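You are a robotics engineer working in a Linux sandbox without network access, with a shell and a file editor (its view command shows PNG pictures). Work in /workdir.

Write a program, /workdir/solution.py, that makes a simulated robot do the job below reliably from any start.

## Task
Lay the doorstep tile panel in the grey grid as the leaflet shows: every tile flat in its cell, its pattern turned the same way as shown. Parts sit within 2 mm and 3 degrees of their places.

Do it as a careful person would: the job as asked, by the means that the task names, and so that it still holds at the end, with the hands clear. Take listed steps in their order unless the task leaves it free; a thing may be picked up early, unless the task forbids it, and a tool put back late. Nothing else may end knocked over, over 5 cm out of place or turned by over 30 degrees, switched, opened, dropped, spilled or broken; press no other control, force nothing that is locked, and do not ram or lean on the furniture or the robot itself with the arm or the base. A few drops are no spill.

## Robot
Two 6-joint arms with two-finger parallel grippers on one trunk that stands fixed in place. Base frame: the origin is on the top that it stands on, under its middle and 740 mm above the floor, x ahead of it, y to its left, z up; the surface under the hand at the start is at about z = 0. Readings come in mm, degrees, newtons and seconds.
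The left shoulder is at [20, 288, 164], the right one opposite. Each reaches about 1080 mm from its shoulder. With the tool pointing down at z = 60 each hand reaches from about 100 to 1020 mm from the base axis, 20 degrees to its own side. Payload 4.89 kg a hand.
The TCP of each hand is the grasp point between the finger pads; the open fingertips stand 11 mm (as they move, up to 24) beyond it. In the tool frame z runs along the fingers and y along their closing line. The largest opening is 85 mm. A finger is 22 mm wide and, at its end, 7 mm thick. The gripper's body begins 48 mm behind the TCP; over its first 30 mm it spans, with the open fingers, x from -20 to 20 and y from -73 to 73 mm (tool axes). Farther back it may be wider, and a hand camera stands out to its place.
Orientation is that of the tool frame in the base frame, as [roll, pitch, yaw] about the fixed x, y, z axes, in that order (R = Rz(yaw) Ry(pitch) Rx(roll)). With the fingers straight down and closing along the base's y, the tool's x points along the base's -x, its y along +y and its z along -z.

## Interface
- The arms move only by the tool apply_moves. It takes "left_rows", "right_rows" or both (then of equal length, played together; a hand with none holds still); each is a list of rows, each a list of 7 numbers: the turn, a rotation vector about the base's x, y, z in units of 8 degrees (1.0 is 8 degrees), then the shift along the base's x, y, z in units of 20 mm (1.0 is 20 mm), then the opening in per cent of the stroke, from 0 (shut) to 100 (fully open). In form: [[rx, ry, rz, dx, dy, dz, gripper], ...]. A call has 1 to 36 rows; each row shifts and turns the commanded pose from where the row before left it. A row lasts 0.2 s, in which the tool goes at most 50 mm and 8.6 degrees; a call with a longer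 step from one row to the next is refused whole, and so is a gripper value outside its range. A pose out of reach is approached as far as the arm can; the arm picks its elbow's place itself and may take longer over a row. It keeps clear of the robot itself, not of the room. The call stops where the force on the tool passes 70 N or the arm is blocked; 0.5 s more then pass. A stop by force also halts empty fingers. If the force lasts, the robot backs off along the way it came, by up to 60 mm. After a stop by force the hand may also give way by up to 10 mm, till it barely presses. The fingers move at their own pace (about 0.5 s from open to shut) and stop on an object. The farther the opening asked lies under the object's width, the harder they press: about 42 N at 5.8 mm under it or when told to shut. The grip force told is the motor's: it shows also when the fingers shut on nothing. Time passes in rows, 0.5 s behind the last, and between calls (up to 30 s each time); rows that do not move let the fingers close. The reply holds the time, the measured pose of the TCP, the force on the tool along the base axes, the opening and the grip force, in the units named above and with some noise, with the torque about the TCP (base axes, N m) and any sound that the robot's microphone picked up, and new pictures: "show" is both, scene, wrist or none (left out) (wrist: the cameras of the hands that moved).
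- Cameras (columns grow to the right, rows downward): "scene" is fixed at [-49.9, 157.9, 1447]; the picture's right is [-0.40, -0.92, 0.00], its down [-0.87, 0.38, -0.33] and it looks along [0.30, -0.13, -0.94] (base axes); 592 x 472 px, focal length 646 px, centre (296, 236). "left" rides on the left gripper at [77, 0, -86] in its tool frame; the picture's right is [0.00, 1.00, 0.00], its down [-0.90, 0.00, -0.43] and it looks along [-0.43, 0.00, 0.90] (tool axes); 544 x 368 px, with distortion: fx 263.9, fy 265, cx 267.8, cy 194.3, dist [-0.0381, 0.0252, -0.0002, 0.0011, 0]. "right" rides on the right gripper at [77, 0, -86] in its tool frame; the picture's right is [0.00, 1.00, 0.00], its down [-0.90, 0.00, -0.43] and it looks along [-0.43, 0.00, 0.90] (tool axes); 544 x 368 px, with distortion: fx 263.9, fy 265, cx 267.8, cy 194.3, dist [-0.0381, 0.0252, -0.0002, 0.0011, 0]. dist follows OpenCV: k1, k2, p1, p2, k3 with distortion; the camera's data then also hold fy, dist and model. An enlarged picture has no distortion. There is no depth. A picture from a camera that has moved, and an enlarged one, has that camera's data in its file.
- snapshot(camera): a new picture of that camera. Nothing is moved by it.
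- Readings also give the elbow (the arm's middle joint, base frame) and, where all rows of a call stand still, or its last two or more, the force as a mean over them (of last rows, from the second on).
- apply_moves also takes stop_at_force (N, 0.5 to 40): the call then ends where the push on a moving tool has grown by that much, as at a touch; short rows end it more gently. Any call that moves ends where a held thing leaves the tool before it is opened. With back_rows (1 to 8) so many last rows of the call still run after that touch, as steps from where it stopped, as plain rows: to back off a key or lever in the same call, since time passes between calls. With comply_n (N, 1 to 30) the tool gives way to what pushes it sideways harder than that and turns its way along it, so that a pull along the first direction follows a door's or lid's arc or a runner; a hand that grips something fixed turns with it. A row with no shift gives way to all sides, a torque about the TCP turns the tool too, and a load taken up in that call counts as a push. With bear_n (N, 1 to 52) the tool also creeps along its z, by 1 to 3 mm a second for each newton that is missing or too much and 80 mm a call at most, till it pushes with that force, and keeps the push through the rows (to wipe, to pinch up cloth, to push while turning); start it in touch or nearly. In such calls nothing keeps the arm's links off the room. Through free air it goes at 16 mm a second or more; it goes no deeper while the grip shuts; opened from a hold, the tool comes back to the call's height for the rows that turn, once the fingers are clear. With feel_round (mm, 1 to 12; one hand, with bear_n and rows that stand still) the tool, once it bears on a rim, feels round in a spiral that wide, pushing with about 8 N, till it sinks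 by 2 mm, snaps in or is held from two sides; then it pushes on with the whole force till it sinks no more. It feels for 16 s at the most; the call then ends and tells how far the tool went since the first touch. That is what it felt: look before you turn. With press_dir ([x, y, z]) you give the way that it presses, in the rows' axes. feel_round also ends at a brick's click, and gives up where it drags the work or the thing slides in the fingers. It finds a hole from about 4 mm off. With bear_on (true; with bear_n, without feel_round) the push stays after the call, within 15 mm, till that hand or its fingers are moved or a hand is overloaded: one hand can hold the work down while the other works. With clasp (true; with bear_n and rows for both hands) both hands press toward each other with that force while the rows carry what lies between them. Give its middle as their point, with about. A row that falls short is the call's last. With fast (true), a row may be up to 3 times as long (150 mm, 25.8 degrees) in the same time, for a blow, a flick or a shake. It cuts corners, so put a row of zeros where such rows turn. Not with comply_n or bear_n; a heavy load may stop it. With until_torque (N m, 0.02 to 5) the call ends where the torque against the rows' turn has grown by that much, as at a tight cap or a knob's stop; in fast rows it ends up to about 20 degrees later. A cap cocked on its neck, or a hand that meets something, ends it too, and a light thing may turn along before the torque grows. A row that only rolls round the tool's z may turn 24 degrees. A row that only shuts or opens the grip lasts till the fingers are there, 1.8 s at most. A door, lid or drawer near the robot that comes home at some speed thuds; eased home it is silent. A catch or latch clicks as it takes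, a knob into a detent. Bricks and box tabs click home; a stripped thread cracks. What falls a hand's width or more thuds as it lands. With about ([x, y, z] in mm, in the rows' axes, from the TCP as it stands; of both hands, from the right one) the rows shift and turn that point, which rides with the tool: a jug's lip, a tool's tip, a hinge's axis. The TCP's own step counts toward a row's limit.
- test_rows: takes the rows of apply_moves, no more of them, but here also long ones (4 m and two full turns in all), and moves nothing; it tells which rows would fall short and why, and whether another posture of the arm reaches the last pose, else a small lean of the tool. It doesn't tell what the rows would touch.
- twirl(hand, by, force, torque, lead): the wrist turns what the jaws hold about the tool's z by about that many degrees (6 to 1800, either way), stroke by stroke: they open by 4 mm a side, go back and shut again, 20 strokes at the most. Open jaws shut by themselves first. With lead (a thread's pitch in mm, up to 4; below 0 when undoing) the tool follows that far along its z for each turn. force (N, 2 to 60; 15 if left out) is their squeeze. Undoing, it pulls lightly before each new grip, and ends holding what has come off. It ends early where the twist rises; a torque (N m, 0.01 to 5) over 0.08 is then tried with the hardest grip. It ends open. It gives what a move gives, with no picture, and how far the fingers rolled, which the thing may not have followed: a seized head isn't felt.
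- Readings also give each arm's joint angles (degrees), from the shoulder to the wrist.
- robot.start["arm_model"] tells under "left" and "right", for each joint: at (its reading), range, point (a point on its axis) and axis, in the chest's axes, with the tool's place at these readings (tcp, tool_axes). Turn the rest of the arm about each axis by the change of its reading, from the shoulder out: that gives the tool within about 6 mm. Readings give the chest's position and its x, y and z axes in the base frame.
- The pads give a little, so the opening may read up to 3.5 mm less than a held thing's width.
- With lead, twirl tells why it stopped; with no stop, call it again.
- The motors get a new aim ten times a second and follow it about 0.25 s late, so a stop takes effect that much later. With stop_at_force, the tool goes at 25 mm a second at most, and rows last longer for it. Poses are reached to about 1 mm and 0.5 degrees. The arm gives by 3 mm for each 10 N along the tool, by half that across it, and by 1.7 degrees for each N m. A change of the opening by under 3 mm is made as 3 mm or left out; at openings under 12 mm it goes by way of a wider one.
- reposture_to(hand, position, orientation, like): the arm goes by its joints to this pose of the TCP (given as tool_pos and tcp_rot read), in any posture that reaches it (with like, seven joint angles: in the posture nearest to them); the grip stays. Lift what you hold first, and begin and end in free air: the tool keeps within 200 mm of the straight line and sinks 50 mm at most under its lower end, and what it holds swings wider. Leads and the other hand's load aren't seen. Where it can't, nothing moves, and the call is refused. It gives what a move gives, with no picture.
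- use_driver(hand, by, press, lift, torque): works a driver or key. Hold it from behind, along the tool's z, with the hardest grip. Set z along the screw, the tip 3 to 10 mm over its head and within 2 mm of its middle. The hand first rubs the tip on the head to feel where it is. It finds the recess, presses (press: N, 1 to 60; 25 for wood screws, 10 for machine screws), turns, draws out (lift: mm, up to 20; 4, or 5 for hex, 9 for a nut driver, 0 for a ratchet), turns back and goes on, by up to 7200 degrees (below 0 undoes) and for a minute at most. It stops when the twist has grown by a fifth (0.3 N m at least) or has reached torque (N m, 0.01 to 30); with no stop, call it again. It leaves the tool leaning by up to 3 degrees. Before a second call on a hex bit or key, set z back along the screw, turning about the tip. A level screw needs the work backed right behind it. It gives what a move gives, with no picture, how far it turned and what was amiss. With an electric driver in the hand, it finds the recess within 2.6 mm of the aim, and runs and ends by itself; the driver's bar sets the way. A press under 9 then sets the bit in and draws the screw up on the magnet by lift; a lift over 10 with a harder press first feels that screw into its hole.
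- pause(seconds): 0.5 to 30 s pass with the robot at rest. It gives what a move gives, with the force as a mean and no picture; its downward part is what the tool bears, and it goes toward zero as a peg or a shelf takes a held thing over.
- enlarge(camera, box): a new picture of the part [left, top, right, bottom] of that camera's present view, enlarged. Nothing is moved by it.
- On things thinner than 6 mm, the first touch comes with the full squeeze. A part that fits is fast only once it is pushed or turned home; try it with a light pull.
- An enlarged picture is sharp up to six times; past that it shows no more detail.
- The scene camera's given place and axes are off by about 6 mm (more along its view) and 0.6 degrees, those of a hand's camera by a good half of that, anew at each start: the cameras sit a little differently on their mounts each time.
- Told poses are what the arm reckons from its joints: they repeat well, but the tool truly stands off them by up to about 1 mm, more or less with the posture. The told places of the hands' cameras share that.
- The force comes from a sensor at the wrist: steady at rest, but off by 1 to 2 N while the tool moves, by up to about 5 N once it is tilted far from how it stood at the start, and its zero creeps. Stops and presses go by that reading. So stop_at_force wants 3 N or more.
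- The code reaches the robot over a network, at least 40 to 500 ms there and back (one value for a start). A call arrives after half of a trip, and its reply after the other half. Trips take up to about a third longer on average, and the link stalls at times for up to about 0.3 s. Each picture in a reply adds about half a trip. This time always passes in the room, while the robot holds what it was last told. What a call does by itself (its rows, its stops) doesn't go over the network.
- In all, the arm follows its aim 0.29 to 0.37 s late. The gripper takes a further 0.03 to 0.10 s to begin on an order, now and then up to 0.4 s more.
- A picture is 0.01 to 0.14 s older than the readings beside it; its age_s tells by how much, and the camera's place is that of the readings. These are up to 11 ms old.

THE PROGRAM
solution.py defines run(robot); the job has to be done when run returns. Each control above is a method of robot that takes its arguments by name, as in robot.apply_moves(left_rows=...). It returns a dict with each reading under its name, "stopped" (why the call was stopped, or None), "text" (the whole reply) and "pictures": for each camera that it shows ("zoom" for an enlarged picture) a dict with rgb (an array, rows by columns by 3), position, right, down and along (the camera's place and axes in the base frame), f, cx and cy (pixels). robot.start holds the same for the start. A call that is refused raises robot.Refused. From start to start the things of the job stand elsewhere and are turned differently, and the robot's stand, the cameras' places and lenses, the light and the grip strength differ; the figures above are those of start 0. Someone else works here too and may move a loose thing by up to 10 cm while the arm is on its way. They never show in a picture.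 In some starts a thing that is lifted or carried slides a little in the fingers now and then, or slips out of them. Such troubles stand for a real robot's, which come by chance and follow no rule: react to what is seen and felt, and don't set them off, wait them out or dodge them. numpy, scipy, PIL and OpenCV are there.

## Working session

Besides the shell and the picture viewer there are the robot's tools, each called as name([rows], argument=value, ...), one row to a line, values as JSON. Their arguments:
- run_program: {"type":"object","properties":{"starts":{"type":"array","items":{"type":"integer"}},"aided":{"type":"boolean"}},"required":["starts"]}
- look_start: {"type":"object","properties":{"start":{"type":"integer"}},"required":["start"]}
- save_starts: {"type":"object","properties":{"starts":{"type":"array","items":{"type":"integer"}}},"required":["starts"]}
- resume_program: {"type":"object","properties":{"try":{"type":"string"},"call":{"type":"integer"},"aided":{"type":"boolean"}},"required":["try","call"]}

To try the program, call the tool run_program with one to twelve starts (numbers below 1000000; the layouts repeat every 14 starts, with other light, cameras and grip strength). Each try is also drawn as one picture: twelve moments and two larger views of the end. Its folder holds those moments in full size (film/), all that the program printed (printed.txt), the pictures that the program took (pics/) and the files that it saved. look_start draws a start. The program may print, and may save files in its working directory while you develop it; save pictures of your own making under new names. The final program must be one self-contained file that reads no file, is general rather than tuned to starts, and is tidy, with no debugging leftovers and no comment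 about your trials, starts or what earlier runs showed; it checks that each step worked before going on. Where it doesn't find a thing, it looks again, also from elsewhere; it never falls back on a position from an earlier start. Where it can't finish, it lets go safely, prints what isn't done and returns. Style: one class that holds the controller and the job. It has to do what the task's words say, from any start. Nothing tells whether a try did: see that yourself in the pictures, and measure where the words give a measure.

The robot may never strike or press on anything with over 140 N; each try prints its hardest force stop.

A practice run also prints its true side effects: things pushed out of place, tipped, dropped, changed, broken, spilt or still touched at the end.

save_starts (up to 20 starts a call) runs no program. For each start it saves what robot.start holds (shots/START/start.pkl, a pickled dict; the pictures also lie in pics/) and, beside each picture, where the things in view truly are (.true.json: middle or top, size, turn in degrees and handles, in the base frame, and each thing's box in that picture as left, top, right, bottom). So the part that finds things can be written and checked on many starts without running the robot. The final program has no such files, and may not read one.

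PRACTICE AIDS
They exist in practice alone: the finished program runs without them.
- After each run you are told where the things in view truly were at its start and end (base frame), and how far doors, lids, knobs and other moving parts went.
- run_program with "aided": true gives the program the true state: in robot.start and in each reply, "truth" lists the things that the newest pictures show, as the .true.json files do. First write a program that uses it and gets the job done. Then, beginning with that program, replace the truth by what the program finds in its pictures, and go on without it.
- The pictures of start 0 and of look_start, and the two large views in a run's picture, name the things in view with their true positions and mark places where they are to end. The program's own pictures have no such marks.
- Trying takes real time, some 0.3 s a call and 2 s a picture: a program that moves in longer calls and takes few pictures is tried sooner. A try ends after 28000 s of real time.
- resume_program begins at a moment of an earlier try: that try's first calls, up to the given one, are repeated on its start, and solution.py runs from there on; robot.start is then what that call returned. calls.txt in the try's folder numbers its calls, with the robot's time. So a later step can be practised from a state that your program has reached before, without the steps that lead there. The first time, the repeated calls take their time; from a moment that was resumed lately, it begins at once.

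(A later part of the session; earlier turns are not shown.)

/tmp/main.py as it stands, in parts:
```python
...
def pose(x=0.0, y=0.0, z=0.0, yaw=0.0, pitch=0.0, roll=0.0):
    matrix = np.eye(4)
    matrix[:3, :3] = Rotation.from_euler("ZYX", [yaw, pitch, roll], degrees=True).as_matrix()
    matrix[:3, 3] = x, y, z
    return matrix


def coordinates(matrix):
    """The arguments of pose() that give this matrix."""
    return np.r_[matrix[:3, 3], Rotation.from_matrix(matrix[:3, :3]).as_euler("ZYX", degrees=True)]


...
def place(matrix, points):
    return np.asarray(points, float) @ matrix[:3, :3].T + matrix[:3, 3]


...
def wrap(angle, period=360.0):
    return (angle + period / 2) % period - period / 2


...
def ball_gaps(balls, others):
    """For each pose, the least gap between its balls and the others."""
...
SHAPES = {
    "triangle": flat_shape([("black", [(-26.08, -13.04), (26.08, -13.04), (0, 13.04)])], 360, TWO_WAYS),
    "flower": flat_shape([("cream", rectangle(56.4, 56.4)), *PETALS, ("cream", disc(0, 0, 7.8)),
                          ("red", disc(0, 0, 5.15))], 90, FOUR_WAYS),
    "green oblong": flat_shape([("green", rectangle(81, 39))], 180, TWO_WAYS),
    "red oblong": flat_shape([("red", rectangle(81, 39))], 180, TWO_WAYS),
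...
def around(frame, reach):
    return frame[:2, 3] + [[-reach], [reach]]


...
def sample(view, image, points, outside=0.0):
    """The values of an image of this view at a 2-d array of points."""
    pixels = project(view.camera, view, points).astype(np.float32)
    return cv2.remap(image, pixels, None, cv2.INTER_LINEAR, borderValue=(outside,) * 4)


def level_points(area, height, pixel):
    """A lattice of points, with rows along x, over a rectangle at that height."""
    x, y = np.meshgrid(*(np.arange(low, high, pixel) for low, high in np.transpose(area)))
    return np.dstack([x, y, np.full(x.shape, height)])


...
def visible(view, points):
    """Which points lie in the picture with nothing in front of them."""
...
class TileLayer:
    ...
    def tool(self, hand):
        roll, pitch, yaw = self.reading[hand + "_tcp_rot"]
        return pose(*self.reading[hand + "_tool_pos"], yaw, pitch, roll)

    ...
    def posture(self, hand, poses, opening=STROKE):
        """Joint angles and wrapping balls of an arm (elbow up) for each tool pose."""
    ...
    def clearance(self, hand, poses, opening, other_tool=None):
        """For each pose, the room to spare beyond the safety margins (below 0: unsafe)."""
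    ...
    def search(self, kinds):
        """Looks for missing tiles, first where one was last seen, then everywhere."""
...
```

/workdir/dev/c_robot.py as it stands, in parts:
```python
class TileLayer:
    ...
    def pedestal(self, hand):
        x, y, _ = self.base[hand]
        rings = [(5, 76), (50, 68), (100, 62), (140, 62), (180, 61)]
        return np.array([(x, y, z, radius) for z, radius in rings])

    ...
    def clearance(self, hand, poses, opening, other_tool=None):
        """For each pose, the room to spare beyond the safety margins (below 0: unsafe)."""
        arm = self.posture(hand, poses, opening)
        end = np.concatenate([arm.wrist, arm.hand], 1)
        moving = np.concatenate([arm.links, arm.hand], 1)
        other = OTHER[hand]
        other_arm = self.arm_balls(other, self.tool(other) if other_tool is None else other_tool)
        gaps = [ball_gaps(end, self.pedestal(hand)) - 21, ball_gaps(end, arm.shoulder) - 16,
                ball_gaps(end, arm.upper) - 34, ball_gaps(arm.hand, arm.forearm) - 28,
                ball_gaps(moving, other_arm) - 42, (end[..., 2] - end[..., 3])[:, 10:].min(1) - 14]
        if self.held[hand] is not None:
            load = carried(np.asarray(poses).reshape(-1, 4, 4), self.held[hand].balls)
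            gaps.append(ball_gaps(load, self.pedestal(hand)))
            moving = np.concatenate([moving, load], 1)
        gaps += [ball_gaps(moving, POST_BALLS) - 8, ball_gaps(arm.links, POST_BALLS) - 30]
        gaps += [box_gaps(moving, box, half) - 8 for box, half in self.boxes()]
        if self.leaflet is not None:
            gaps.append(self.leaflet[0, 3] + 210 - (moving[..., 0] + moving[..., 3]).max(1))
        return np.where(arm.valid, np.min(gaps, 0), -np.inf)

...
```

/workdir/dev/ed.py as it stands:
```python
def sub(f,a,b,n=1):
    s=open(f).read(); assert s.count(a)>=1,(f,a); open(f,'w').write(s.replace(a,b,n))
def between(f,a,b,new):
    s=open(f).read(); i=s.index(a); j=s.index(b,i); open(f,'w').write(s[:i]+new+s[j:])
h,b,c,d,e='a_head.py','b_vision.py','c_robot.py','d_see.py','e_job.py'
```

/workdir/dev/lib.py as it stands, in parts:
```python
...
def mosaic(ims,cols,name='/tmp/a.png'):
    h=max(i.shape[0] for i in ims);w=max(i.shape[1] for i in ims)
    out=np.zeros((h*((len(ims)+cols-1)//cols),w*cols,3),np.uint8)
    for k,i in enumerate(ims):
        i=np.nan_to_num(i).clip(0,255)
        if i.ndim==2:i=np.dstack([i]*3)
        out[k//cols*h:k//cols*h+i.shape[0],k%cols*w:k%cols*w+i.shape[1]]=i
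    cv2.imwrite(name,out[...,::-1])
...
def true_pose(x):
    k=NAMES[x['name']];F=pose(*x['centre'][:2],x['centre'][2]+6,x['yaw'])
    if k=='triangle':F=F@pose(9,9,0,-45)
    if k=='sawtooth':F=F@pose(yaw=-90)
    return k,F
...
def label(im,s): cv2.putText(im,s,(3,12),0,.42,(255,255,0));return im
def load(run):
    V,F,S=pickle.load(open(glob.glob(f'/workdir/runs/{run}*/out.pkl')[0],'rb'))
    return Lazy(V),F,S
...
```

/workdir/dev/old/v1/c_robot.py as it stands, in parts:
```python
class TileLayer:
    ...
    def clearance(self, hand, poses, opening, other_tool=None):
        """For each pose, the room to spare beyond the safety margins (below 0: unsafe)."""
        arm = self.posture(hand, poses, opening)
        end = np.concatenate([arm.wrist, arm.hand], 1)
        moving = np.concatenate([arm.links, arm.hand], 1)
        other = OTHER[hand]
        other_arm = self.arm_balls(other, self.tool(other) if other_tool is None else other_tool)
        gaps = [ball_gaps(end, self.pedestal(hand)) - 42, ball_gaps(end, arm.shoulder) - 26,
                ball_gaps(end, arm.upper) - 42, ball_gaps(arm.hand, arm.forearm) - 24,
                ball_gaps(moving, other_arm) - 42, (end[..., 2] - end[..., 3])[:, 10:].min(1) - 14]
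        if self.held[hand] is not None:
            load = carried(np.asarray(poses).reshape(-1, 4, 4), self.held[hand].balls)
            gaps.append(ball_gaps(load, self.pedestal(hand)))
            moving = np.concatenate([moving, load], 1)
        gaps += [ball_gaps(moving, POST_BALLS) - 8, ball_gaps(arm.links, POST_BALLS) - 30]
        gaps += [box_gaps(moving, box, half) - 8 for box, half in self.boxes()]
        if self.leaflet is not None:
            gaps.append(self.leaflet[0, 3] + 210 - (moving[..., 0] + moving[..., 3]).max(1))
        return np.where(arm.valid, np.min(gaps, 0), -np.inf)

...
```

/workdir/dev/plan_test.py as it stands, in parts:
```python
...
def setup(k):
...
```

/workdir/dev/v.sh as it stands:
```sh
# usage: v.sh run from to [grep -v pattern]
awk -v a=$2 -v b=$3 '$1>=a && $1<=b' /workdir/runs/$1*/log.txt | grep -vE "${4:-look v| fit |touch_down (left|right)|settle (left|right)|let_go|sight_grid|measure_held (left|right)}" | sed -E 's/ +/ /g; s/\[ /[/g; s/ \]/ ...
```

```bash
cd /workdir/dev && python3 - <<'E'
exec(open('ed.py').read())
sub(c,"ball_gaps(end, arm.upper) - 34, ball_gaps(arm.hand, arm.forearm) - 28,","ball_gaps(end, arm.upper) - 42, ball_gaps(arm.hand, arm.forearm) - 24,")
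sub(c,"rings = [(5, 76), (50, 68), (100, 62), (140, 62), (180, 61)]","rings = [(5, 76), (45, 78), (75, 76), (105, 70), (140, 62), (180, 61)]")
E
cat > /tmp/f3.py <<'E'
__name__='x'
exec(open('/workdir/dev/plan_test.py').read())
import re
t=setup(6);t.leaflet=pose(2000,0,0);hand='right'
D=pickle.load(open('/workdir/runs/013_start20/probe.pkl','rb'));n=ok=0
for opening,lean,dy,z,rs,P,txt in D:
    cl=t.clearance(hand,np.array(P),opening)
    m=re.search(r'\(row (\d+): ([^;]*)',txt)
    i=int(m.group(1))-1 if m else len(P)
    n+=i;ok+=(cl[:i]>0).sum()
    if m and i>0 and cl[i]>0: print(lean,round(dy),z,rs[i],opening,round(cl[i]),t.posture(hand,P[i]).joints.round())
print(n,ok)
E
python3 /tmp/f3.py; (timeout 550 python3 plan_test.py 0 1 2 3 4 5 6 > /tmp/p1.txt &  timeout 550 python3 plan_test.py 7 8 9 10 11 12 13 > /tmp/p2.txt; wait); cat /tmp/p1.txt /tmp/p2.txt
```

```text
30 56 30 128 0 0 [[  8. -36. 159. 110. 117. -63.]]
55 -3 30 107 70 4 [[-10.  -1. 145.  92. 110. -15.]]
-45 187 30 107 85 1 [[ -8. -13. 151.  98. 112. 157.]]
55 131 0 340 30 2 [[  24.   45.  159.  242.  133. -139.]]
13871 12619
0 trian:30 | trian:30 | green[85, 286] DRAG left [-120.   30.] [-23.  -6.] 1s
1 red o:30 | sawto:15 | sawto:15 | fan:30
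2 trian:15 | flowe:30 | green:30 | fan:30
3 trian:15 | trian:15 | trian:15 | green[194, 436] DRAG left [ 0. 30.] [93. 25.] 2s | sawto[142, -282] DRAG right [45. 30.] [46. 12.] 1s | fan:30
4 trian:30 | flowe:15 | red o:15 | sawto:15 | sawto:15 | fan:30
5 trian:15 | trian[313, -121] DRAG left [0. 0.] [-12. -21.] 1s | red o:15 | sawto:15 | fan:15
6 trian:15 | trian:30 | flowe:15 | sawto:45 | fan:15 | fan:45
7 trian:30 | trian[124, 507] DRAG left [45. 45.] [ 93. -25.] 2s | green:15 | sawto:30 | fan:30
8 trian:45 | trian[76, 308] DRAG left [-90.  45.] [93. 25.] 2s | sawto:15
9 trian:15 | trian:15 | trian:15 | red o:45 | fan:30 | fan:45
10 flowe:15 | green:15 | red o:30 | sawto:45
11 red o:15 | sawto:30 | fan:15 | fan:15
12 trian:15 | trian:15 | red o[186, -380] DRAG right [30. 30.] [ 46. -12.] 1s | sawto:30 | fan:15
13 trian:15 | trian[126, 15] DRAG left [ 0. 15.] [23.  6.] 0s | red o:15 | sawto:15 | sawto:30 | fan:15
```

```bash
cd /workdir/dev && for s in 19 21; do echo == $s; n=$(grep " lay sawt" ../runs/012_start$s/log.txt | tail -1 | awk '{print $1}'); W=150 sh v.sh 012_start$s $n 9999 | head -40; done
```

```text
== 19
 609 905.3 = bed_in True [319.9 -58.9 107.7 -179.9 -0.2 -0.1] 
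 609 905.3 = lay True 
 609 905.3 lay sawtooth [98 -0 7 -90 0 0.]
 609 905.3 pick {sawtooth [287.7 363 12 -11.9 0 0.]} [98 -0 7 -90 0 0.] {hand=left way=[left, 0, 15] tool=[286.5 363.3 24.5 -11.9 15 -0.] direct=False
 614 916.6 examine left {sawtooth [287.7 363 12 -11.9 0 0.]}
 615 916.6 = examine {sawtooth [288.7 362.1 12 -11.8 0 0.]} [303.1 360.4 88.1 -11.9 15 0.1] 
 617 923.5 = touch_down 0 [287.9 362.6 24.5 -11.9 15 -0.] 
 618 925 = settle None [287.3 362.4 26.9 -11.9 15 -0.] 
 620 929 = pick {hand=left way=[left, 0, 15] tool=[287.4 362.4 24.5 -11.8 15 0.] direct=False effort=2417.7} [287 362.3 54.7 -11.9 15 -0.] 
 620 929 stage left [98 -0 7 -90 0 0.]
 622 930.8 put_down left
 623 934.1 = touch_down 0.9 [308.7 380.3 26.9 -11.9 15.1 -0.] 
 625 938 = put_down [310.1 380.1 11.9 -11.8 0.1 0.] [320.1 378.1 90.4 -11.9 15.1 -0.] 
 625 938 = stage None [320.1 378.1 90.4 -11.9 15.1 -0.] 
 625 938 pick {sawtooth [310 380 12 -11.8 0 0.]} [98 -0 7 -90 0 0.] {hand=left way=[left, 0, 0] tool=[310 380 22.4 -11.8 0 0.] direct=True effort=287.
 628 940 examine left {sawtooth [310 380 12 -11.8 0 0.]}
 629 940 = examine {sawtooth [310 380.5 12 -12 0 0.]} [310.1 380 87.4 -11.8 -0.1 -0.2] 
 631 948.3 = touch_down None [311 381.1 23 -11.9 -0.2 -0.2] 
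 632 950.6 = pick None [309.7 380.9 88 -11.8 -0.2 -0.2] 
 632 950.6 pick {sawtooth [310 380.5 12 -12 0 0.]} [98 -0 7 -90 0 0.] {hand=left way=[left, 180, 0] tool=[310 380.5 22.4 167.9 0 0.] direct=True effor
 635 956.8 examine left {sawtooth [310 380.5 12 -12 0 0.]}
 636 956.8 = examine {sawtooth [309.2 380.2 12 -11.9 0 0.]} [310.6 381 87.5 167.8 0.2 0.1] 
 638 965.1 = touch_down None [309.4 379.7 23.3 168.3 0.1 0.1] 
 639 967.4 = pick None [308.9 379.6 88.5 168.3 -0.1 0.1] 
 639 967.4 pick {sawtooth [309.2 380.2 12 -11.9 0 0.]} [98 -0 7 -90 0 0.] {hand=left way=[left, 0, 15] tool=[308 380.5 24.5 -11.9 15 -0.] direct=False
 642 973.5 examine left {sawtooth [309.2 380.2 12 -11.9 0 0.]}
 643 973.5 = examine {sawtooth [310 380.5 12 -12 0 0.]} [325.4 377.2 86.3 -12.3 14.9 -0.3] 
 645 979.6 = touch_down 0 [308.7 380.9 24.6 -12.1 15.1 0.1] 
 646 981.1 = settle None [309.1 380.5 27.1 -12.2 14.9 -0.3] 
 648 984.9 = pick {hand=left way=[left, 0, 15] tool=[308.8 380.8 24.5 -12 15 0.] direct=False effort=2420.7} [308.7 380.4 55.5 -12.2 14.9 -0.3] 
 648 984.9 stage left [98 -0 7 -90 0 0.]
 650 986.6 put_down left
 651 989.8 = touch_down 1 [309 380.1 27 -12.2 15 -0.3] 
 653 993.7 = put_down [309.9 380.1 11.9 -12 0 0.] [320.5 377.8 90.7 -12.2 14.8 -0.2] 
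 653 993.7 = stage None [320.5 377.8 90.7 -12.2 14.8 -0.2] 
 653 993.7 pick {sawtooth [310 380 12 -12 0 0.]} [98 -0 7 -90 0 0.] {hand=left way=[left, 0, 0] tool=[310 380 22.4 -12 0 0.] direct=True effort=289.1}
 656 995.6 examine left {sawtooth [310 380 12 -12 0 0.]}
 657 995.6 = examine {sawtooth [310.4 380.1 12 -12.1 0 0.]} [310.7 380 87.4 -12.1 0.2 0.1] 
 659 1003.7 = touch_down None [310.4 381.1 23.9 -12.1 -0.3 -0.3] 
 660 1006 = pick None [309.6 380.9 88.7 -12.1 -0.3 -0.3] 
== 21
 734 962.8 = bed_in True [319.9 -8.7 107.2 179.3 -0.3 0.3] 
 734 962.8 = lay True 
 734 962.8 lay sawtooth [98 -0 7 -90 0 0.]
 734 962.8 pick {sawtooth [233.4 -301.2 12 94.8 0 0.]} [98 -0 7 -90 0 0.] {hand=right way=[right, 0, 30] tool=[233.1 -297.7 24.9 94.8 30 0.] direct=Fa
 739 975.3 examine right {sawtooth [233.4 -301.2 12 94.8 0 0.]}
 740 975.3 = examine {sawtooth [232.7 -302.8 12 94.8 0 0.]} [229.9 -266.8 81.1 94.6 30 -0.] 
 742 982.9 = touch_down 0.2 [232.9 -299.1 25.2 95.1 30 0.] 
 745 988.1 = settle None [232.5 -299.1 27.7 94.6 30 -0.] 
 747 991.5 = pick {hand=right way=[right, 0, 30] tool=[232.4 -299.2 24.9 94.8 30 0.] direct=False effort=2835.5} [232.6 -299.3 55 94.6 30 -0.] 
 747 991.5 stage right [98 -0 7 -90 0 0.]
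 749 993.4 put_down right
 750 996.5 = touch_down 1.6 [270.4 -276.2 27.8 94.6 30 -0.] 
 752 1000.1 = put_down [270.6 -280 12.2 94.8 0 0.] [267.8 -254.2 87 94.6 30 -0.] 
 752 1000.1 = stage None [267.8 -254.2 87 94.6 30 -0.] 
 752 1000.1 pick {sawtooth [270 -280 12 94.8 0 0.]} [98 -0 7 -90 0 0.] {hand=right way=[right, 0, 0] tool=[270 -280 22.4 94.8 0 0.] direct=True effort
 755 1002.4 examine right {sawtooth [270 -280 12 94.8 0 0.]}
 756 1002.4 = examine {sawtooth [271.4 -279.8 12 94.7 0 0.]} [270.6 -279.4 87.9 94.7 0.1 -0.1] 
 758 1008 = touch_down 0 [272.8 -280.7 22.5 94.7 0.1 0.] 
 762 1015.2 = settle None [271.7 -279.8 32.1 94.7 -0.4 0.2] 
 764 1018.6 = pick {hand=right way=[right, 0, 0] tool=[271.4 -279.8 22.4 94.7 0 0.] direct=True effort=709.6} [271.5 -279.7 60.2 94.7 -0.4 0.2] 
 764 1018.6 insert right [98 -0 7 -90 0 0.]
 768 1023.1 = measure_held True [322.7 187.2 59.7 -0.4 -0.4 0.4] 
 771 1028.2 = insert False [320.7 190 65.7 -0.2 -1 0.] 
 771 1028.2 stage right [98 -0 7 -90 0 0.]
 773 1030.3 put_down right
 774 1032.7 = touch_down 10.6 [389.5 280.5 34.7 -0.2 -0.3 0.3] 
 776 1036.4 = put_down [389.9 279.6 16.1 -0.3 0.1 0] [388.7 279.7 99.1 -0.2 -0.4 0.4] 
 776 1036.4 = stage None [388.7 279.7 99.1 -0.2 -0.4 0.4] 
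 776 1036.4 pick {sawtooth [390 280 12 -0.3 0 0.]} [98 -0 7 -90 0 0.] {hand=right way=[right, 0, 0] tool=[390 280 22.4 -0.3 0 0.] direct=True effort=1
 779 1037.9 examine right {sawtooth [390 280 12 -0.3 0 0.]}
 780 1037.9 = examine {sawtooth [390.2 279.9 12 -0.7 0 0.]} [390.5 279.9 88.2 -0.2 0 0.1] 
 782 1043.3 = touch_down 0.2 [390.1 280.2 22.7 -0.9 0.1 0.] 
 783 1044.6 = settle None [389.9 279.9 32.2 -0.9 0.2 -0.1] 
 785 1048.1 = pick {hand=right way=[right, 0, 0] tool=[390.2 279.9 22.4 -0.7 0 0.] direct=True effort=162.7} [390 279.8 59.7 -0.4 0.2 -0.1] 
 785 1048.1 insert right [98 -0 7 -90 0 0.]
 789 1050.2 = measure_held True [321.6 187.2 60.9 -0.4 -0.2 0.2] 
 792 1054.9 = insert False [321.6 189.9 69.1 -0.4 -0.1 -0.3] 
 792 1054.9 stage right [98 -0 7 -90 0 0.]
 794 1057 put_down right
 795 1060.2 = touch_down 8 [389.5 280.4 31.9 -0.4 0 0.1] 
```

```bash
cd /workdir/dev && grep -nE " lay |= bed_in|STOP" ../runs/012_start21/log.txt | cut -c1-110 | sed -E 's/ +/ /g' | head -40; python3 - <<'E'
exec(open('/workdir/dev/lib.py').read())
V,F,S=load('012_start21');last=None
for i in range(len(V)):
    T=V.V[i].truth or []
    T=T['things'] if isinstance(T,dict) else T
    s=[(x['centre'],x['yaw']) for x in T if 'tri' in x['name'] and x['centre'][2]>7]
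    if s!=last and s: print(i,s);last=s
E
```

```text
323: 107 139.7 lay triangle [-31.28 31.28 7. 45. 0. 0. ]
363: 133 183.8 = bed_in True [288.2 58.1 103.5 135.2 -0.4 -0.1] w 34.7 [-0.1, 0.1, -0.6] (2s)
364: 133 183.8 = lay True (46s)
365: 133 183.8 lay triangle [-31.28 -31.28 7. 135. 0. 0. ]
405: 155 213.9 = bed_in True [351.1 59.1 101.7 45.2 0.2 0.1] w 34.7 [-0.1, -0.1, -0.6] (2s)
406: 155 213.9 = lay True (37s)
407: 155 213.9 lay triangle [ 31.28 -31.28 7. -135. 0. 0. ]
437: 183 254.8 STOP stopped in row 9 (left hand): the held thing left the tool; the commanded pose is now 
1016: 302 403.3 = bed_in True [351.5 119.9 103.1 133.7 -0.3 -0. ] w 34.7 [-0.1, 0.1, -0.2] (2s)
1017: 302 403.3 = lay True (242s)
1018: 302 403.3 lay triangle [ 31.28 31.28 7. -45. 0. 0. ]
1268: 499 642.4 = bed_in True [ 289. 122.1 102.3 -134.8 -0.4 0.5] w 34.7 [0.0, 0.3, -0.5] (2s)
1269: 499 642.4 = lay True (263s)
1270: 499 642.4 lay flower [ 0. 0. 7. 45. 0. 0.]
1310: 522 670.3 = bed_in True [ 318.7 89.3 103.5 -136.1 0.6 0.7] w 64.8 [-0.4, 0.5, -0.7] (2s)
1311: 522 670.3 = lay True (39s)
1312: 522 670.3 lay green oblong [-63. 0. 7. 90. 0. 0.]
1352: 549 706.9 = bed_in True [319.3 27.4 105.5 180. -0.1 -0.1] w 47.2 [-0.1, 0.8, -0.5] (2s)
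1353: 549 706.9 = lay True (46s)
1354: 549 706.9 lay green oblong [ 63. -0. 7. -90. 0. 0.]
1418: 591 762.2 = bed_in True [320. 153.8 105.8 179.1 -0.5 0.3] w 47.2 [0.0, 0.9, -0.5] (2s)
1419: 591 762.2 = lay True (57s)
1420: 591 762.2 lay red oblong [ 0. 63. 7. 0. 0. 0.]
1460: 625 812.4 = bed_in True [257.5 90.6 105.5 -90.4 0. 0. ] w 47.2 [0.1, 0.3, -0.6] (2s)
1461: 625 812.4 = lay True (56s)
1462: 625 812.4 lay red oblong [ -0. -63. 7. 180. 0. 0.]
1544: 682 888.7 = bed_in True [383.9 89.3 105.6 89.2 -0.3 0.5] w 47.2 [-0.5, 0.5, -0.9] (2s)
1545: 682 888.7 = lay True (76s)
1546: 682 888.7 lay sawtooth [-98. 0. 7. 90. 0. 0.]
1558: 693 902.8 STOP stopped in row 6 (left hand): the held thing left the tool; the commanded pose is now
1624: 734 962.8 = bed_in True [319.9 -8.7 107.2 179.3 -0.3 0.3] w 33.3 [-0.4, 0.5, -0.5] (2s)
1625: 734 962.8 = lay True (86s)
1626: 734 962.8 lay sawtooth [ 98. -0. 7. -90. 0. 0.]
1852: 917 1235.2 STOP stopped in row 4 (left hand): the held thing left the tool; the commanded pose is now
1905: 957 1296.3 = bed_in False [319.2 187.5 114.6 -0.1 0. -0. ] w 32.8 [0.7, 0.9, -0.5] (53s)
2091:1109 1523.4 = lay False (475s)
56 [([298.0, 67.0, 34.0], 180.0)]
58 [([297.0, 67.0, 20.0], -180.0)]
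60 [([297.0, 67.0, 12.0], -180.0)]
63 [([343.0, 67.0, 35.0], -91.0), ([297.0, 67.0, 12.0], -180.0)]
65 [([343.0, 67.0, 21.0], -90.0), ([297.0, 67.0, 12.0], -180.0)]
67 [([343.0, 67.0, 12.0], -90.0), ([297.0, 67.0, 12.0], -180.0)]
71 [([234.0, 187.0, 17.0], -154.0), ([343.0, 67.0, 12.0], -90.0), ([297.0, 67.0, 12.0], -180.0)]
115 [([234.0, 187.0, 17.0], -154.0), ([343.0, 67.0, 12.0], -90.0)]
116 [([234.0, 187.0, 17.0], -154.0), ([343.0, 67.0, 12.0], -90.0), ([344.0, 111.0, 33.0], 0.0)]
118 [([234.0, 187.0, 17.0], -154.0), ([343.0, 67.0, 12.0], -90.0), ([343.0, 113.0, 20.0], 0.0)]
120 [([234.0, 187.0, 17.0], -154.0), ([343.0, 67.0, 12.0], -90.0), ([343.0, 112.0, 12.0], 0.0)]
139 [([234.0, 187.0, 17.0], -154.0), ([297.0, 114.0, 35.0], 89.0), ([343.0, 67.0, 12.0], -90.0), ([343.0, 112.0, 12.0], 0.0)]
141 [([234.0, 187.0, 17.0], -154.0), ([297.0, 113.0, 20.0], 89.0), ([343.0, 67.0, 12.0], -90.0), ([343.0, 112.0, 12.0], 0.0)]
143 [([234.0, 187.0, 17.0], -154.0), ([298.0, 113.0, 12.0], 90.0), ([343.0, 67.0, 12.0], -90.0), ([343.0, 112.0, 12.0], 0.0)]
183 [([234.0, 187.0, 17.0], -154.0), ([298.0, 113.0, 12.0], 90.0), ([343.0, 68.0, 12.0], -90.0), ([343.0, 112.0, 12.0], 0.0)]
202 [([235.0, 187.0, 17.0], -154.0), ([298.0, 113.0, 12.0], 90.0), ([343.0, 68.0, 12.0], -90.0), ([343.0, 112.0, 12.0], 0.0)]
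208 [([235.0, 188.0, 17.0], -154.0), ([298.0, 113.0, 12.0], 90.0), ([343.0, 68.0, 12.0], -90.0), ([343.0, 112.0, 12.0], 0.0)]
217 [([235.0, 188.0, 17.0], -155.0), ([298.0, 113.0, 12.0], 90.0), ([343.0, 68.0, 12.0], -90.0), ([343.0, 112.0, 12.0], 0.0)]
221 [([232.0, 188.0, 17.0], -148.0), ([298.0, 113.0, 12.0], 90.0), ([343.0, 68.0, 12.0], -90.0), ([343.0, 112.0, 12.0], 0.0)]
224 [([231.0, 191.0, 18.0], -150.0), ([298.0, 113.0, 12.0], 90.0), ([343.0, 68.0, 12.0], -90.0), ([343.0, 112.0, 12.0], 0.0)]
227 [([231.0, 191.0, 18.0], -151.0), ([298.0, 113.0, 12.0], 90.0), ([343.0, 68.0, 12.0], -90.0), ([343.0, 112.0, 12.0], 0.0)]
230 [([231.0, 191.0, 18.0], -152.0), ([298.0, 113.0, 12.0], 90.0), ([343.0, 68.0, 12.0], -90.0), ([343.0, 112.0, 12.0], 0.0)]
240 [([231.0, 191.0, 17.0], -152.0), ([298.0, 113.0, 12.0], 90.0), ([343.0, 68.0, 12.0], -90.0), ([343.0, 112.0, 12.0], 0.0)]
250 [([230.0, 191.0, 17.0], -152.0), ([298.0, 113.0, 12.0], 90.0), ([343.0, 68.0, 12.0], -90.0), ([343.0, 112.0, 12.0], 0.0)]
```

```bash
cd /workdir/dev && ls ../runs/012_start21/film | tail -5; W=140 sh v.sh 012_start21 170 302 | grep -v "= survey" | head -90; python3 - <<'E'
exec(open('/workdir/dev/lib.py').read())
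V,F,S=load('012_start21')
mosaic([label(V[i].image.clip(0,255).astype(np.uint8).copy(),str(i)) for i in (71,115,143,183)],2)
E
```

```text
07_703s.png
08_867s.png
09_1015s.png
10_1248s.png
11_1527s.png
 170 240 = touch_down 1.4 [189.9 200.4 27.3 -87.7 15.2 0.] 
 172 243.7 = put_down [190.2 199.4 12.2 91.9 0 0.] [189.9 189.1 90.4 -87.7 15.2 0.] 
 172 243.7 = stage None [189.9 189.1 90.4 -87.7 15.2 0.] 
 172 243.7 pick {triangle [190 200 12 91.9 0 0.]} [31.2 -31.2 7 -135 0 0.] {hand=left way=[left, 180, 0] tool=[190 200 22.3 -88 0 0.] direct
 175 245.5 examine left {triangle [190 200 12 91.9 0 0.]}
 176 245.5 = examine {triangle [189.7 199.5 12 91.3 0 0.]} [190.3 200.2 87.6 -88.1 -0.1 0.] 
 178 250 = touch_down 0.2 [190 199.5 22.6 -88.6 0 0.] 
 179 251.3 = settle None [189.7 199.7 31.8 -88.6 0 0.] 
 181 254.8 = pick {hand=left way=[left, 180, 0] tool=[189.7 199.5 22.3 -88.6 0 0.] direct=True effort=688.9} [189.6 199.6 59.6 -89.1 0 0.] 
 181 254.8 insert left [31.2 -31.2 7 -135 0 0.]
 183 254.8 STOP stopped in row 9 (left hand): the held thing left the tool; the commanded pose is now the measured one
 183 257.3 GO FAILED left [351.8 120 60.5 133.4 0 -0.2] [238.8 175.7 59.4 -21.9 0.1 0.1] stopped in row 9 (left hand): the held thing left t
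 183 257.3 = insert False [238.8 175.7 59.4 -21.9 0.1 0.1] 
 185 260.9 survey left [238.9 175.6 39.8] 260 [triangle] 0
 188 262.9 examine left {triangle [249 177 12 -88 0 0.]}
 189 262.9 = examine None [281.8 150.9 154.6 -30.2 19.9 0.2] 
 189 262.9 examine left {triangle [249 177 22 -88 0 0.]}
 193 267.5 = examine None [306.9 194.6 159.6 -30.1 19.9 0.1] 
 193 267.5 survey right [238.9 175.6 39.8] 340 [triangle] 0.2
 198 277 examine right {triangle [337 59 12 0 0 0.]}
 199 277 = examine None [174.3 138 229.9 29.8 -9.9 -0.1] 
 199 277 examine right {triangle [285 73 12 -88 0 0.]}
 200 277 = examine None [174.3 138 229.9 29.8 -9.9 -0.1] 
 200 277 examine right {triangle [391 47 12 88 0 0.]}
 201 277 GO FAILED right [149.4 181.4 234.9 29.8 -9.9 -0.1] [174.3 138 229.9 29.8 -9.9 -0.1] None [-26.7]
 204 282.9 = examine None [199.3 95.3 234.5 29.7 -9.9 -0.] 
 204 282.9 examine right {triangle [389 5 12 88 0 0.]}
 208 286.8 = examine None [174.2 138.3 239.8 29.7 -9.9 -0.1] 
 208 286.8 examine right {triangle [357 17 12 0 0 0.]}
 209 286.8 GO FAILED right [149.4 181.7 244.8 29.7 -9.9 -0.1] [174.2 138.3 239.8 29.7 -9.9 -0.1] None [-29.1]
 212 290.7 = examine None [199 95.3 244.6 29.7 -9.9 -0.] 
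 212 290.7 examine right {triangle [275 17 12 0 0 0.]}
 213 290.7 = examine None [199 95.3 244.6 29.7 -9.9 -0.] 
 213 290.7 examine right {triangle [329 61 22 0 0 0.]}
 217 296.2 = examine None [174.5 138.3 249 29.8 -9.9 -0.1] 
 217 296.2 examine right {triangle [279 73 22 -88 0 0.]}
 218 296.2 GO FAILED right [149.6 181.7 254 29.8 -9.9 -0.1] [174.5 138.3 249 29.8 -9.9 -0.1] None [-30.]
 221 299.8 = examine None [199 95.3 254.4 29.7 -9.9 0.] 
 221 299.8 examine right {triangle [379 9 22 88 0 0.]}
 222 299.8 = examine None [199 95.3 254.4 29.7 -9.9 0.] 
 222 299.8 examine right {triangle [269 19 22 0 0 0.]}
 223 299.8 = examine None [199 95.3 254.4 29.7 -9.9 0.] 
 223 299.8 examine right {triangle [303 -21 22 48 0 0.]}
 224 299.8 = examine None [199 95.3 254.4 29.7 -9.9 0.] 
 224 299.8 examine right {triangle [347 19 22 0 0 0.]}
 228 306.1 = examine None [174.1 138.6 259.7 29.8 -9.9 -0.1] 
 228 306.1 examine right {triangle [225 15 22 136 0 0.]}
 229 306.1 = examine None [174.1 138.6 259.7 29.8 -9.9 -0.1] 
 229 306.1 survey left [238.9 175.6 39.8] 260 [triangle] 0.2
 234 316.2 examine left {triangle [347 67 12 88 0 0.]}
 235 316.2 = examine None [262.2 218.6 155.5 59.9 20.3 -0.] 
 235 316.2 examine left {triangle [287 67 12 -88 0 0.]}
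 236 316.2 = examine None [262.2 218.6 155.5 59.9 20.3 -0.] 
 236 316.2 examine left {triangle [355 15 12 0 0 0.]}
 237 316.2 = examine None [262.2 218.6 155.5 59.9 20.3 -0.] 
 237 316.2 examine left {triangle [391 131 12 88 0 0.]}
 241 323.6 = examine None [219.8 243.6 159.9 60.1 20.1 0.2] 
 241 323.6 examine left {triangle [389 47 12 88 0 0.]}
 242 323.6 = examine None [219.8 243.6 159.9 60.1 20.1 0.2] 
 242 323.6 examine left {triangle [391 173 12 88 0 0.]}
 243 323.6 = examine None [219.8 243.6 159.9 60.1 20.1 0.2] 
 243 323.6 examine left {triangle [277 17 12 0 0 0.]}
 244 323.6 = examine None [219.8 243.6 159.9 60.1 20.1 0.2] 
 244 323.6 examine left {triangle [327 129 12 -32 0 0.]}
 245 323.6 = examine None [219.8 243.6 159.9 60.1 20.1 0.2] 
 245 323.6 examine left {triangle [287 71 22 -88 0 0.]}
 246 323.6 GO FAILED left [176.4 268.5 164.9 60.1 20.1 0.2] [219.8 243.6 159.9 60.1 20.1 0.2] None [-56.7]
 249 331.2 = examine {triangle [283.1 61.5 27.6 134.4 -0.8 -1.3]} [262.5 218.7 165.4 60.1 20.1 0.2] 
 249 331.2 examine left {triangle [343 71 22 88 0 0.]}
 253 334.3 = examine None [219.7 243.4 170.1 60.1 20.1 0.2] 
 253 334.3 examine left {triangle [351 23 22 0 0 0.]}
 254 334.3 = examine None [219.7 243.4 170.1 60.1 20.1 0.2] 
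 254 334.3 examine left {triangle [385 173 22 88 0 0.]}
 255 334.3 = examine None [219.7 243.4 170.1 60.1 20.1 0.2] 
 255 334.3 examine left {triangle [385 133 22 88 0 0.]}
 256 334.3 = examine None [219.7 243.4 170.1 60.1 20.1 0.2] 
 256 334.3 examine left {triangle [325 131 22 -32 0 0.]}
 257 334.3 = examine None [219.7 243.4 170.1 60.1 20.1 0.2] 
 257 334.3 pick {triangle [283.1 61.5 27.6 134.4 -0.8 -1.3]} [31.2 -31.2 7 -135 0 0.] {hand=left way=[left, 180, 0] tool=[283.1 61.2 37.9 -4
 260 342.2 examine left {triangle [283.1 61.5 27.6 134.4 -0.8 -1.3]}
 264 345.2 = examine {triangle [285.5 60.8 21.3 134.4 4.7 3.4]} [318.5 95.2 108.1 -45.5 0.8 1.3] 
 266 349.7 = touch_down 7.7 [285.6 61.7 32.6 -45.5 -4.5 -3.8] 
 269 354.9 = settle None [285.5 61.5 34.6 -45.6 -4.7 -3.3] 
 271 358.3 = pick {hand=left way=[left, 180, 0] tool=[285.3 61.9 31.6 -45.5 -4.7 -3.4] direct=False effort=2912} [285.3 61.7 55.7 -45.6 -4.7
 271 358.3 stage left [31.2 -31.2 7 -135 0 0.]
 273 360.4 put_down left
 274 362.5 = touch_down 7.3 [171.2 60.4 31.2 -45.7 0 0.1] 
 276 366.1 = put_down [170.2 60.4 16 134.2 0.1 0.3] [170.9 61.1 96.7 -45.7 0 0.1] 
 276 366.1 = stage None [170.9 61.1 96.7 -45.7 0 0.1] 
 276 366.1 pick {triangle [170 60 12 134.3 0 0.]} [31.2 -31.2 7 -135 0 0.] {hand=left way=[left, 180, 0] tool=[170 60 22.3 -45.6 0 0.] direc
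```

View /tmp/a.png

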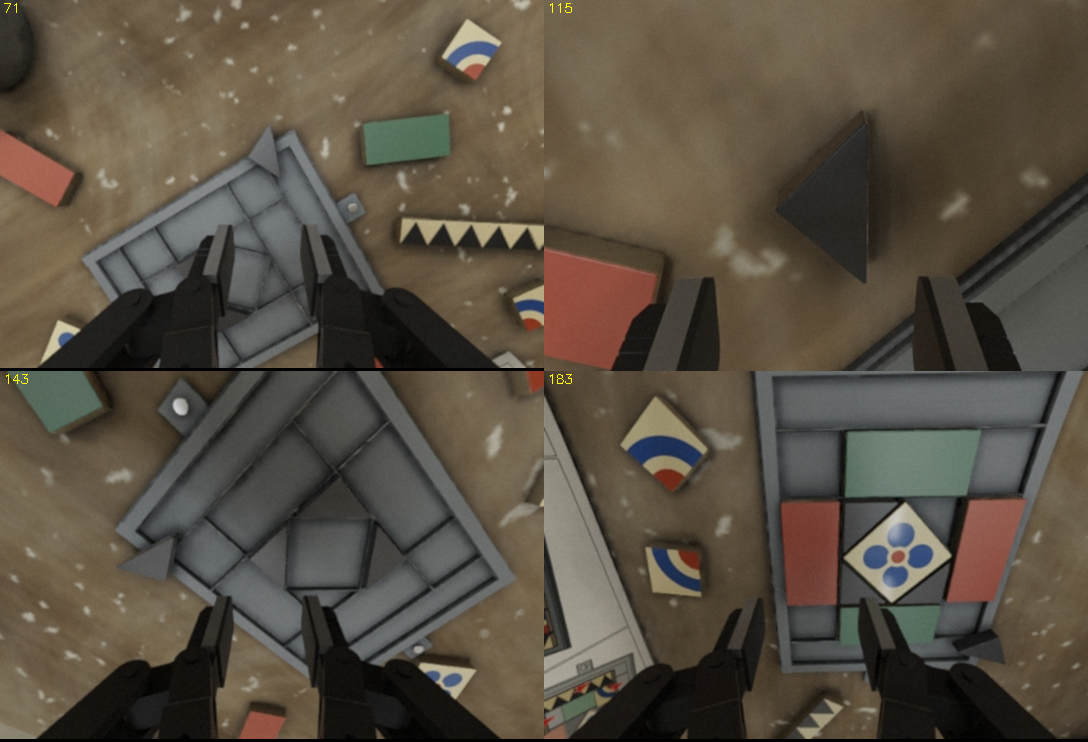

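```bash
cd /workdir/dev && cat > /tmp/om.py <<'E'
exec(open('/workdir/dev/lib.py').read())
def outline_matches(kind, image, pixel):
    shape = SHAPES[kind]
    light = cv2.GaussianBlur(np.log(image + 8), (0, 0), 0.7)
    slopes = np.stack([cv2.Sobel(light, -1, dx, 1 - dx) / 8 for dx in (1, 0)], -1)
    size = int(shape.radius / pixel) + 2

    @functools.cache
    def steps(angle):
        if angle is None:
            step = np.linalg.norm(slopes, axis=(2, 3))
        else:
            across, along = np.moveaxis(np.linalg.norm(slopes @ pose(yaw=angle)[:2, :2], axis=2), -1, 0)
            step = cv2.dilate((across - 1.5 * along).clip(0), np.ones((3, 3)))
        return np.pad(step / (step + G0), size)

    def mean_at(points, angles):
        height, width = light.shape[:2]
        corners = np.rint(points[:, :2] / pixel).astype(int) + size
        return sum(steps(angle)[y:y + height, x:x + width] for (x, y), angle in zip(corners, angles)) / len(points)

    yaws, scores = np.arange(0, shape.period, 7.5), []
    middle = shape.corners.mean(0)
    inner = np.r_[0.3 * (shape.points[::3] - middle), 0.65 * (shape.points[::2] - middle)] + middle
    facing = np.degrees(np.arctan2(shape.normals[:, 1], shape.normals[:, 0])).round()
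    for yaw in yaws:
        turn = pose(yaw=yaw)
        sides = [mean_at(place(turn, shape.points[facing == angle]), itertools.repeat((angle + yaw) % 180)) for angle in set(facing)]
        scores.append(W*np.min(sides, 0)+(1-W)*np.mean(sides,0) - K*mean_at(place(turn, inner), itertools.repeat(None)))
    best = np.max(scores, 0)
    peaks = (best > 0.1) & (best == cv2.dilate(best, np.ones((int(size*.7),) * 2)))
    return [(best[row, column], row, column, yaws[np.array(scores)[:, row, column].argmax()]) for row, column in np.argwhere(peaks)]
DATA=[]
for run in ('012_start21','010_start14','012_start14'):
    V,F,S=load(run);site=S['site'];cur=None
    for i in range(len(V)):
        T=V.V[i].truth or [];T=T['things'] if isinstance(T,dict) else T
        for x in T:
            if 'tri' in x['name'] and 12.5<x['centre'][2]<19.5 and V.V[i].tool[2,3]>80:
                v=V[i];Fr=true_pose(x)[1]
                if visible(v,place(Fr,SHAPES['triangle'].points)).mean()>.9: DATA.append((run,i,v,Fr,site))
print(len(DATA),[(r[-2:],i) for r,i,*_ in DATA])
pickle.dump(DATA,open('/tmp/drop.pkl','wb'))
for G0,W,K in ((.03,.5,1),(.015,.5,1),(.06,.5,1),(.03,1,1),(.03,.5,.5)):
  out=[];t0=time.time()
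  for run,i,v,Fr,site in DATA[::2]:
    pts=level_points(around(Fr,110),22,1.0);im=sample(v,v.image,pts);seen=visible(v,pts)
    M=sorted(outline_matches('triangle',im,1.0),key=lambda m:-m[0]);M=[m for m in M if seen[m[1],m[2]]]
    hit=[(k,m[0]) for k,m in enumerate(M) if np.hypot(*(pts[m[1],m[2],:2]-Fr[:2,3]))<9 and abs(wrap(m[3]-coordinates(Fr)[3]))<15]
    out.append('%s/%d'%('%d:%.2f'%hit[0] if hit else '-',sum(m[0]>.3 for m in M)))
  print(G0,W,K,' '.join(out),'%.1fs'%((time.time()-t0)/len(out)))
E
python3 /tmp/om.py
```

```text
36 [('21', 71), ('21', 72), ('21', 73), ('21', 74), ('21', 75), ('21', 95), ('21', 143), ('21', 150), ('21', 157), ('21', 166), ('21', 173), ('21', 183), ('21', 196), ('21', 217), ('21', 221), ('21', 224), ('21', 227), ('21', 230), ('21', 232), ('21', 235), ('21', 237), ('21', 238), ('21', 239), ('21', 243), ('21', 246), ('21', 247), ('21', 250), ('14', 78), ('14', 79), ('14', 80), ('14', 81), ('14', 82), ('14', 83), ('14', 88), ('14', 89), ('14', 90)]
0.03 0.5 1 0:0.52/1 0:0.55/3 1:0.17/0 0:0.51/2 0:0.48/2 0:0.48/2 1:0.53/2 -/1 -/1 -/1 -/2 -/1 0:0.52/3 1:0.43/2 0:0.55/1 1:0.44/3 1:0.45/3 0:0.45/1 0.4s
0.015 0.5 1 0:0.43/1 0:0.46/2 1:0.12/0 0:0.47/2 0:0.40/2 0:0.38/2 1:0.44/2 -/1 -/1 -/1 -/1 -/1 0:0.48/2 1:0.40/2 0:0.45/1 1:0.39/3 1:0.36/2 0:0.34/1 0.4s
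0.06 0.5 1 0:0.54/1 0:0.58/3 0:0.21/0 0:0.46/2 0:0.50/2 0:0.53/2 1:0.55/2 -/1 -/1 -/1 -/2 -/1 1:0.48/4 1:0.41/3 0:0.58/1 1:0.45/4 1:0.49/4 0:0.50/1 0.4s
0.03 1 1 0:0.52/1 0:0.55/2 1:0.14/0 0:0.45/2 0:0.46/2 0:0.48/2 1:0.52/2 -/1 -/1 -/1 -/1 -/1 0:0.47/3 1:0.37/2 0:0.53/1 1:0.42/3 1:0.43/3 0:0.43/1 0.3s
0.03 0.5 0.5 0:0.69/4 0:0.71/9 1:0.44/3 0:0.62/8 0:0.65/12 0:0.68/8 1:0.70/8 -/11 -/12 -/11 -/18 -/14 1:0.63/9 1:0.58/11 0:0.71/3 1:0.60/7 1:0.65/11 0:0.66/6 0.4s
```

```bash
cd /workdir/dev && cat > /tmp/om2.py <<'E'
s=open('/tmp/om.py').read();exec(s[:s.index('DATA=[]')]);G0,W,K=.05,.5,1
DATA=pickle.load(open('/tmp/drop.pkl','rb'));ims=[]
for run,i,v,Fr,site in [DATA[k] for k in (2,4,6,12,14,16,18,20,22,26,28,32)]:
    pts=level_points(around(Fr,110),22,1.0);im=sample(v,v.image,pts);seen=visible(v,pts)
    M=[m for m in outline_matches('triangle',im,1.0) if seen[m[1],m[2]] and m[0]>.3]
    o=np.ascontiguousarray(cv2.resize(im*1.5,None,fx=1.5,fy=1.5).clip(0,255).astype(np.uint8))
    for sc,r,c,y in M:
        P=place(pose(c,r,0,y),SHAPES['triangle'].corners)[:,:2]*1.5
        cv2.polylines(o,[P.astype(np.int32)],True,(255,0,0));cv2.putText(o,'%.2f'%sc,(int(c*1.5),int(r*1.5)),0,.35,(0,255,0))
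    ims.append(label(o,str(i)))
mosaic(ims,4)
E
python3 /tmp/om2.py
```

```text
(no output)
```

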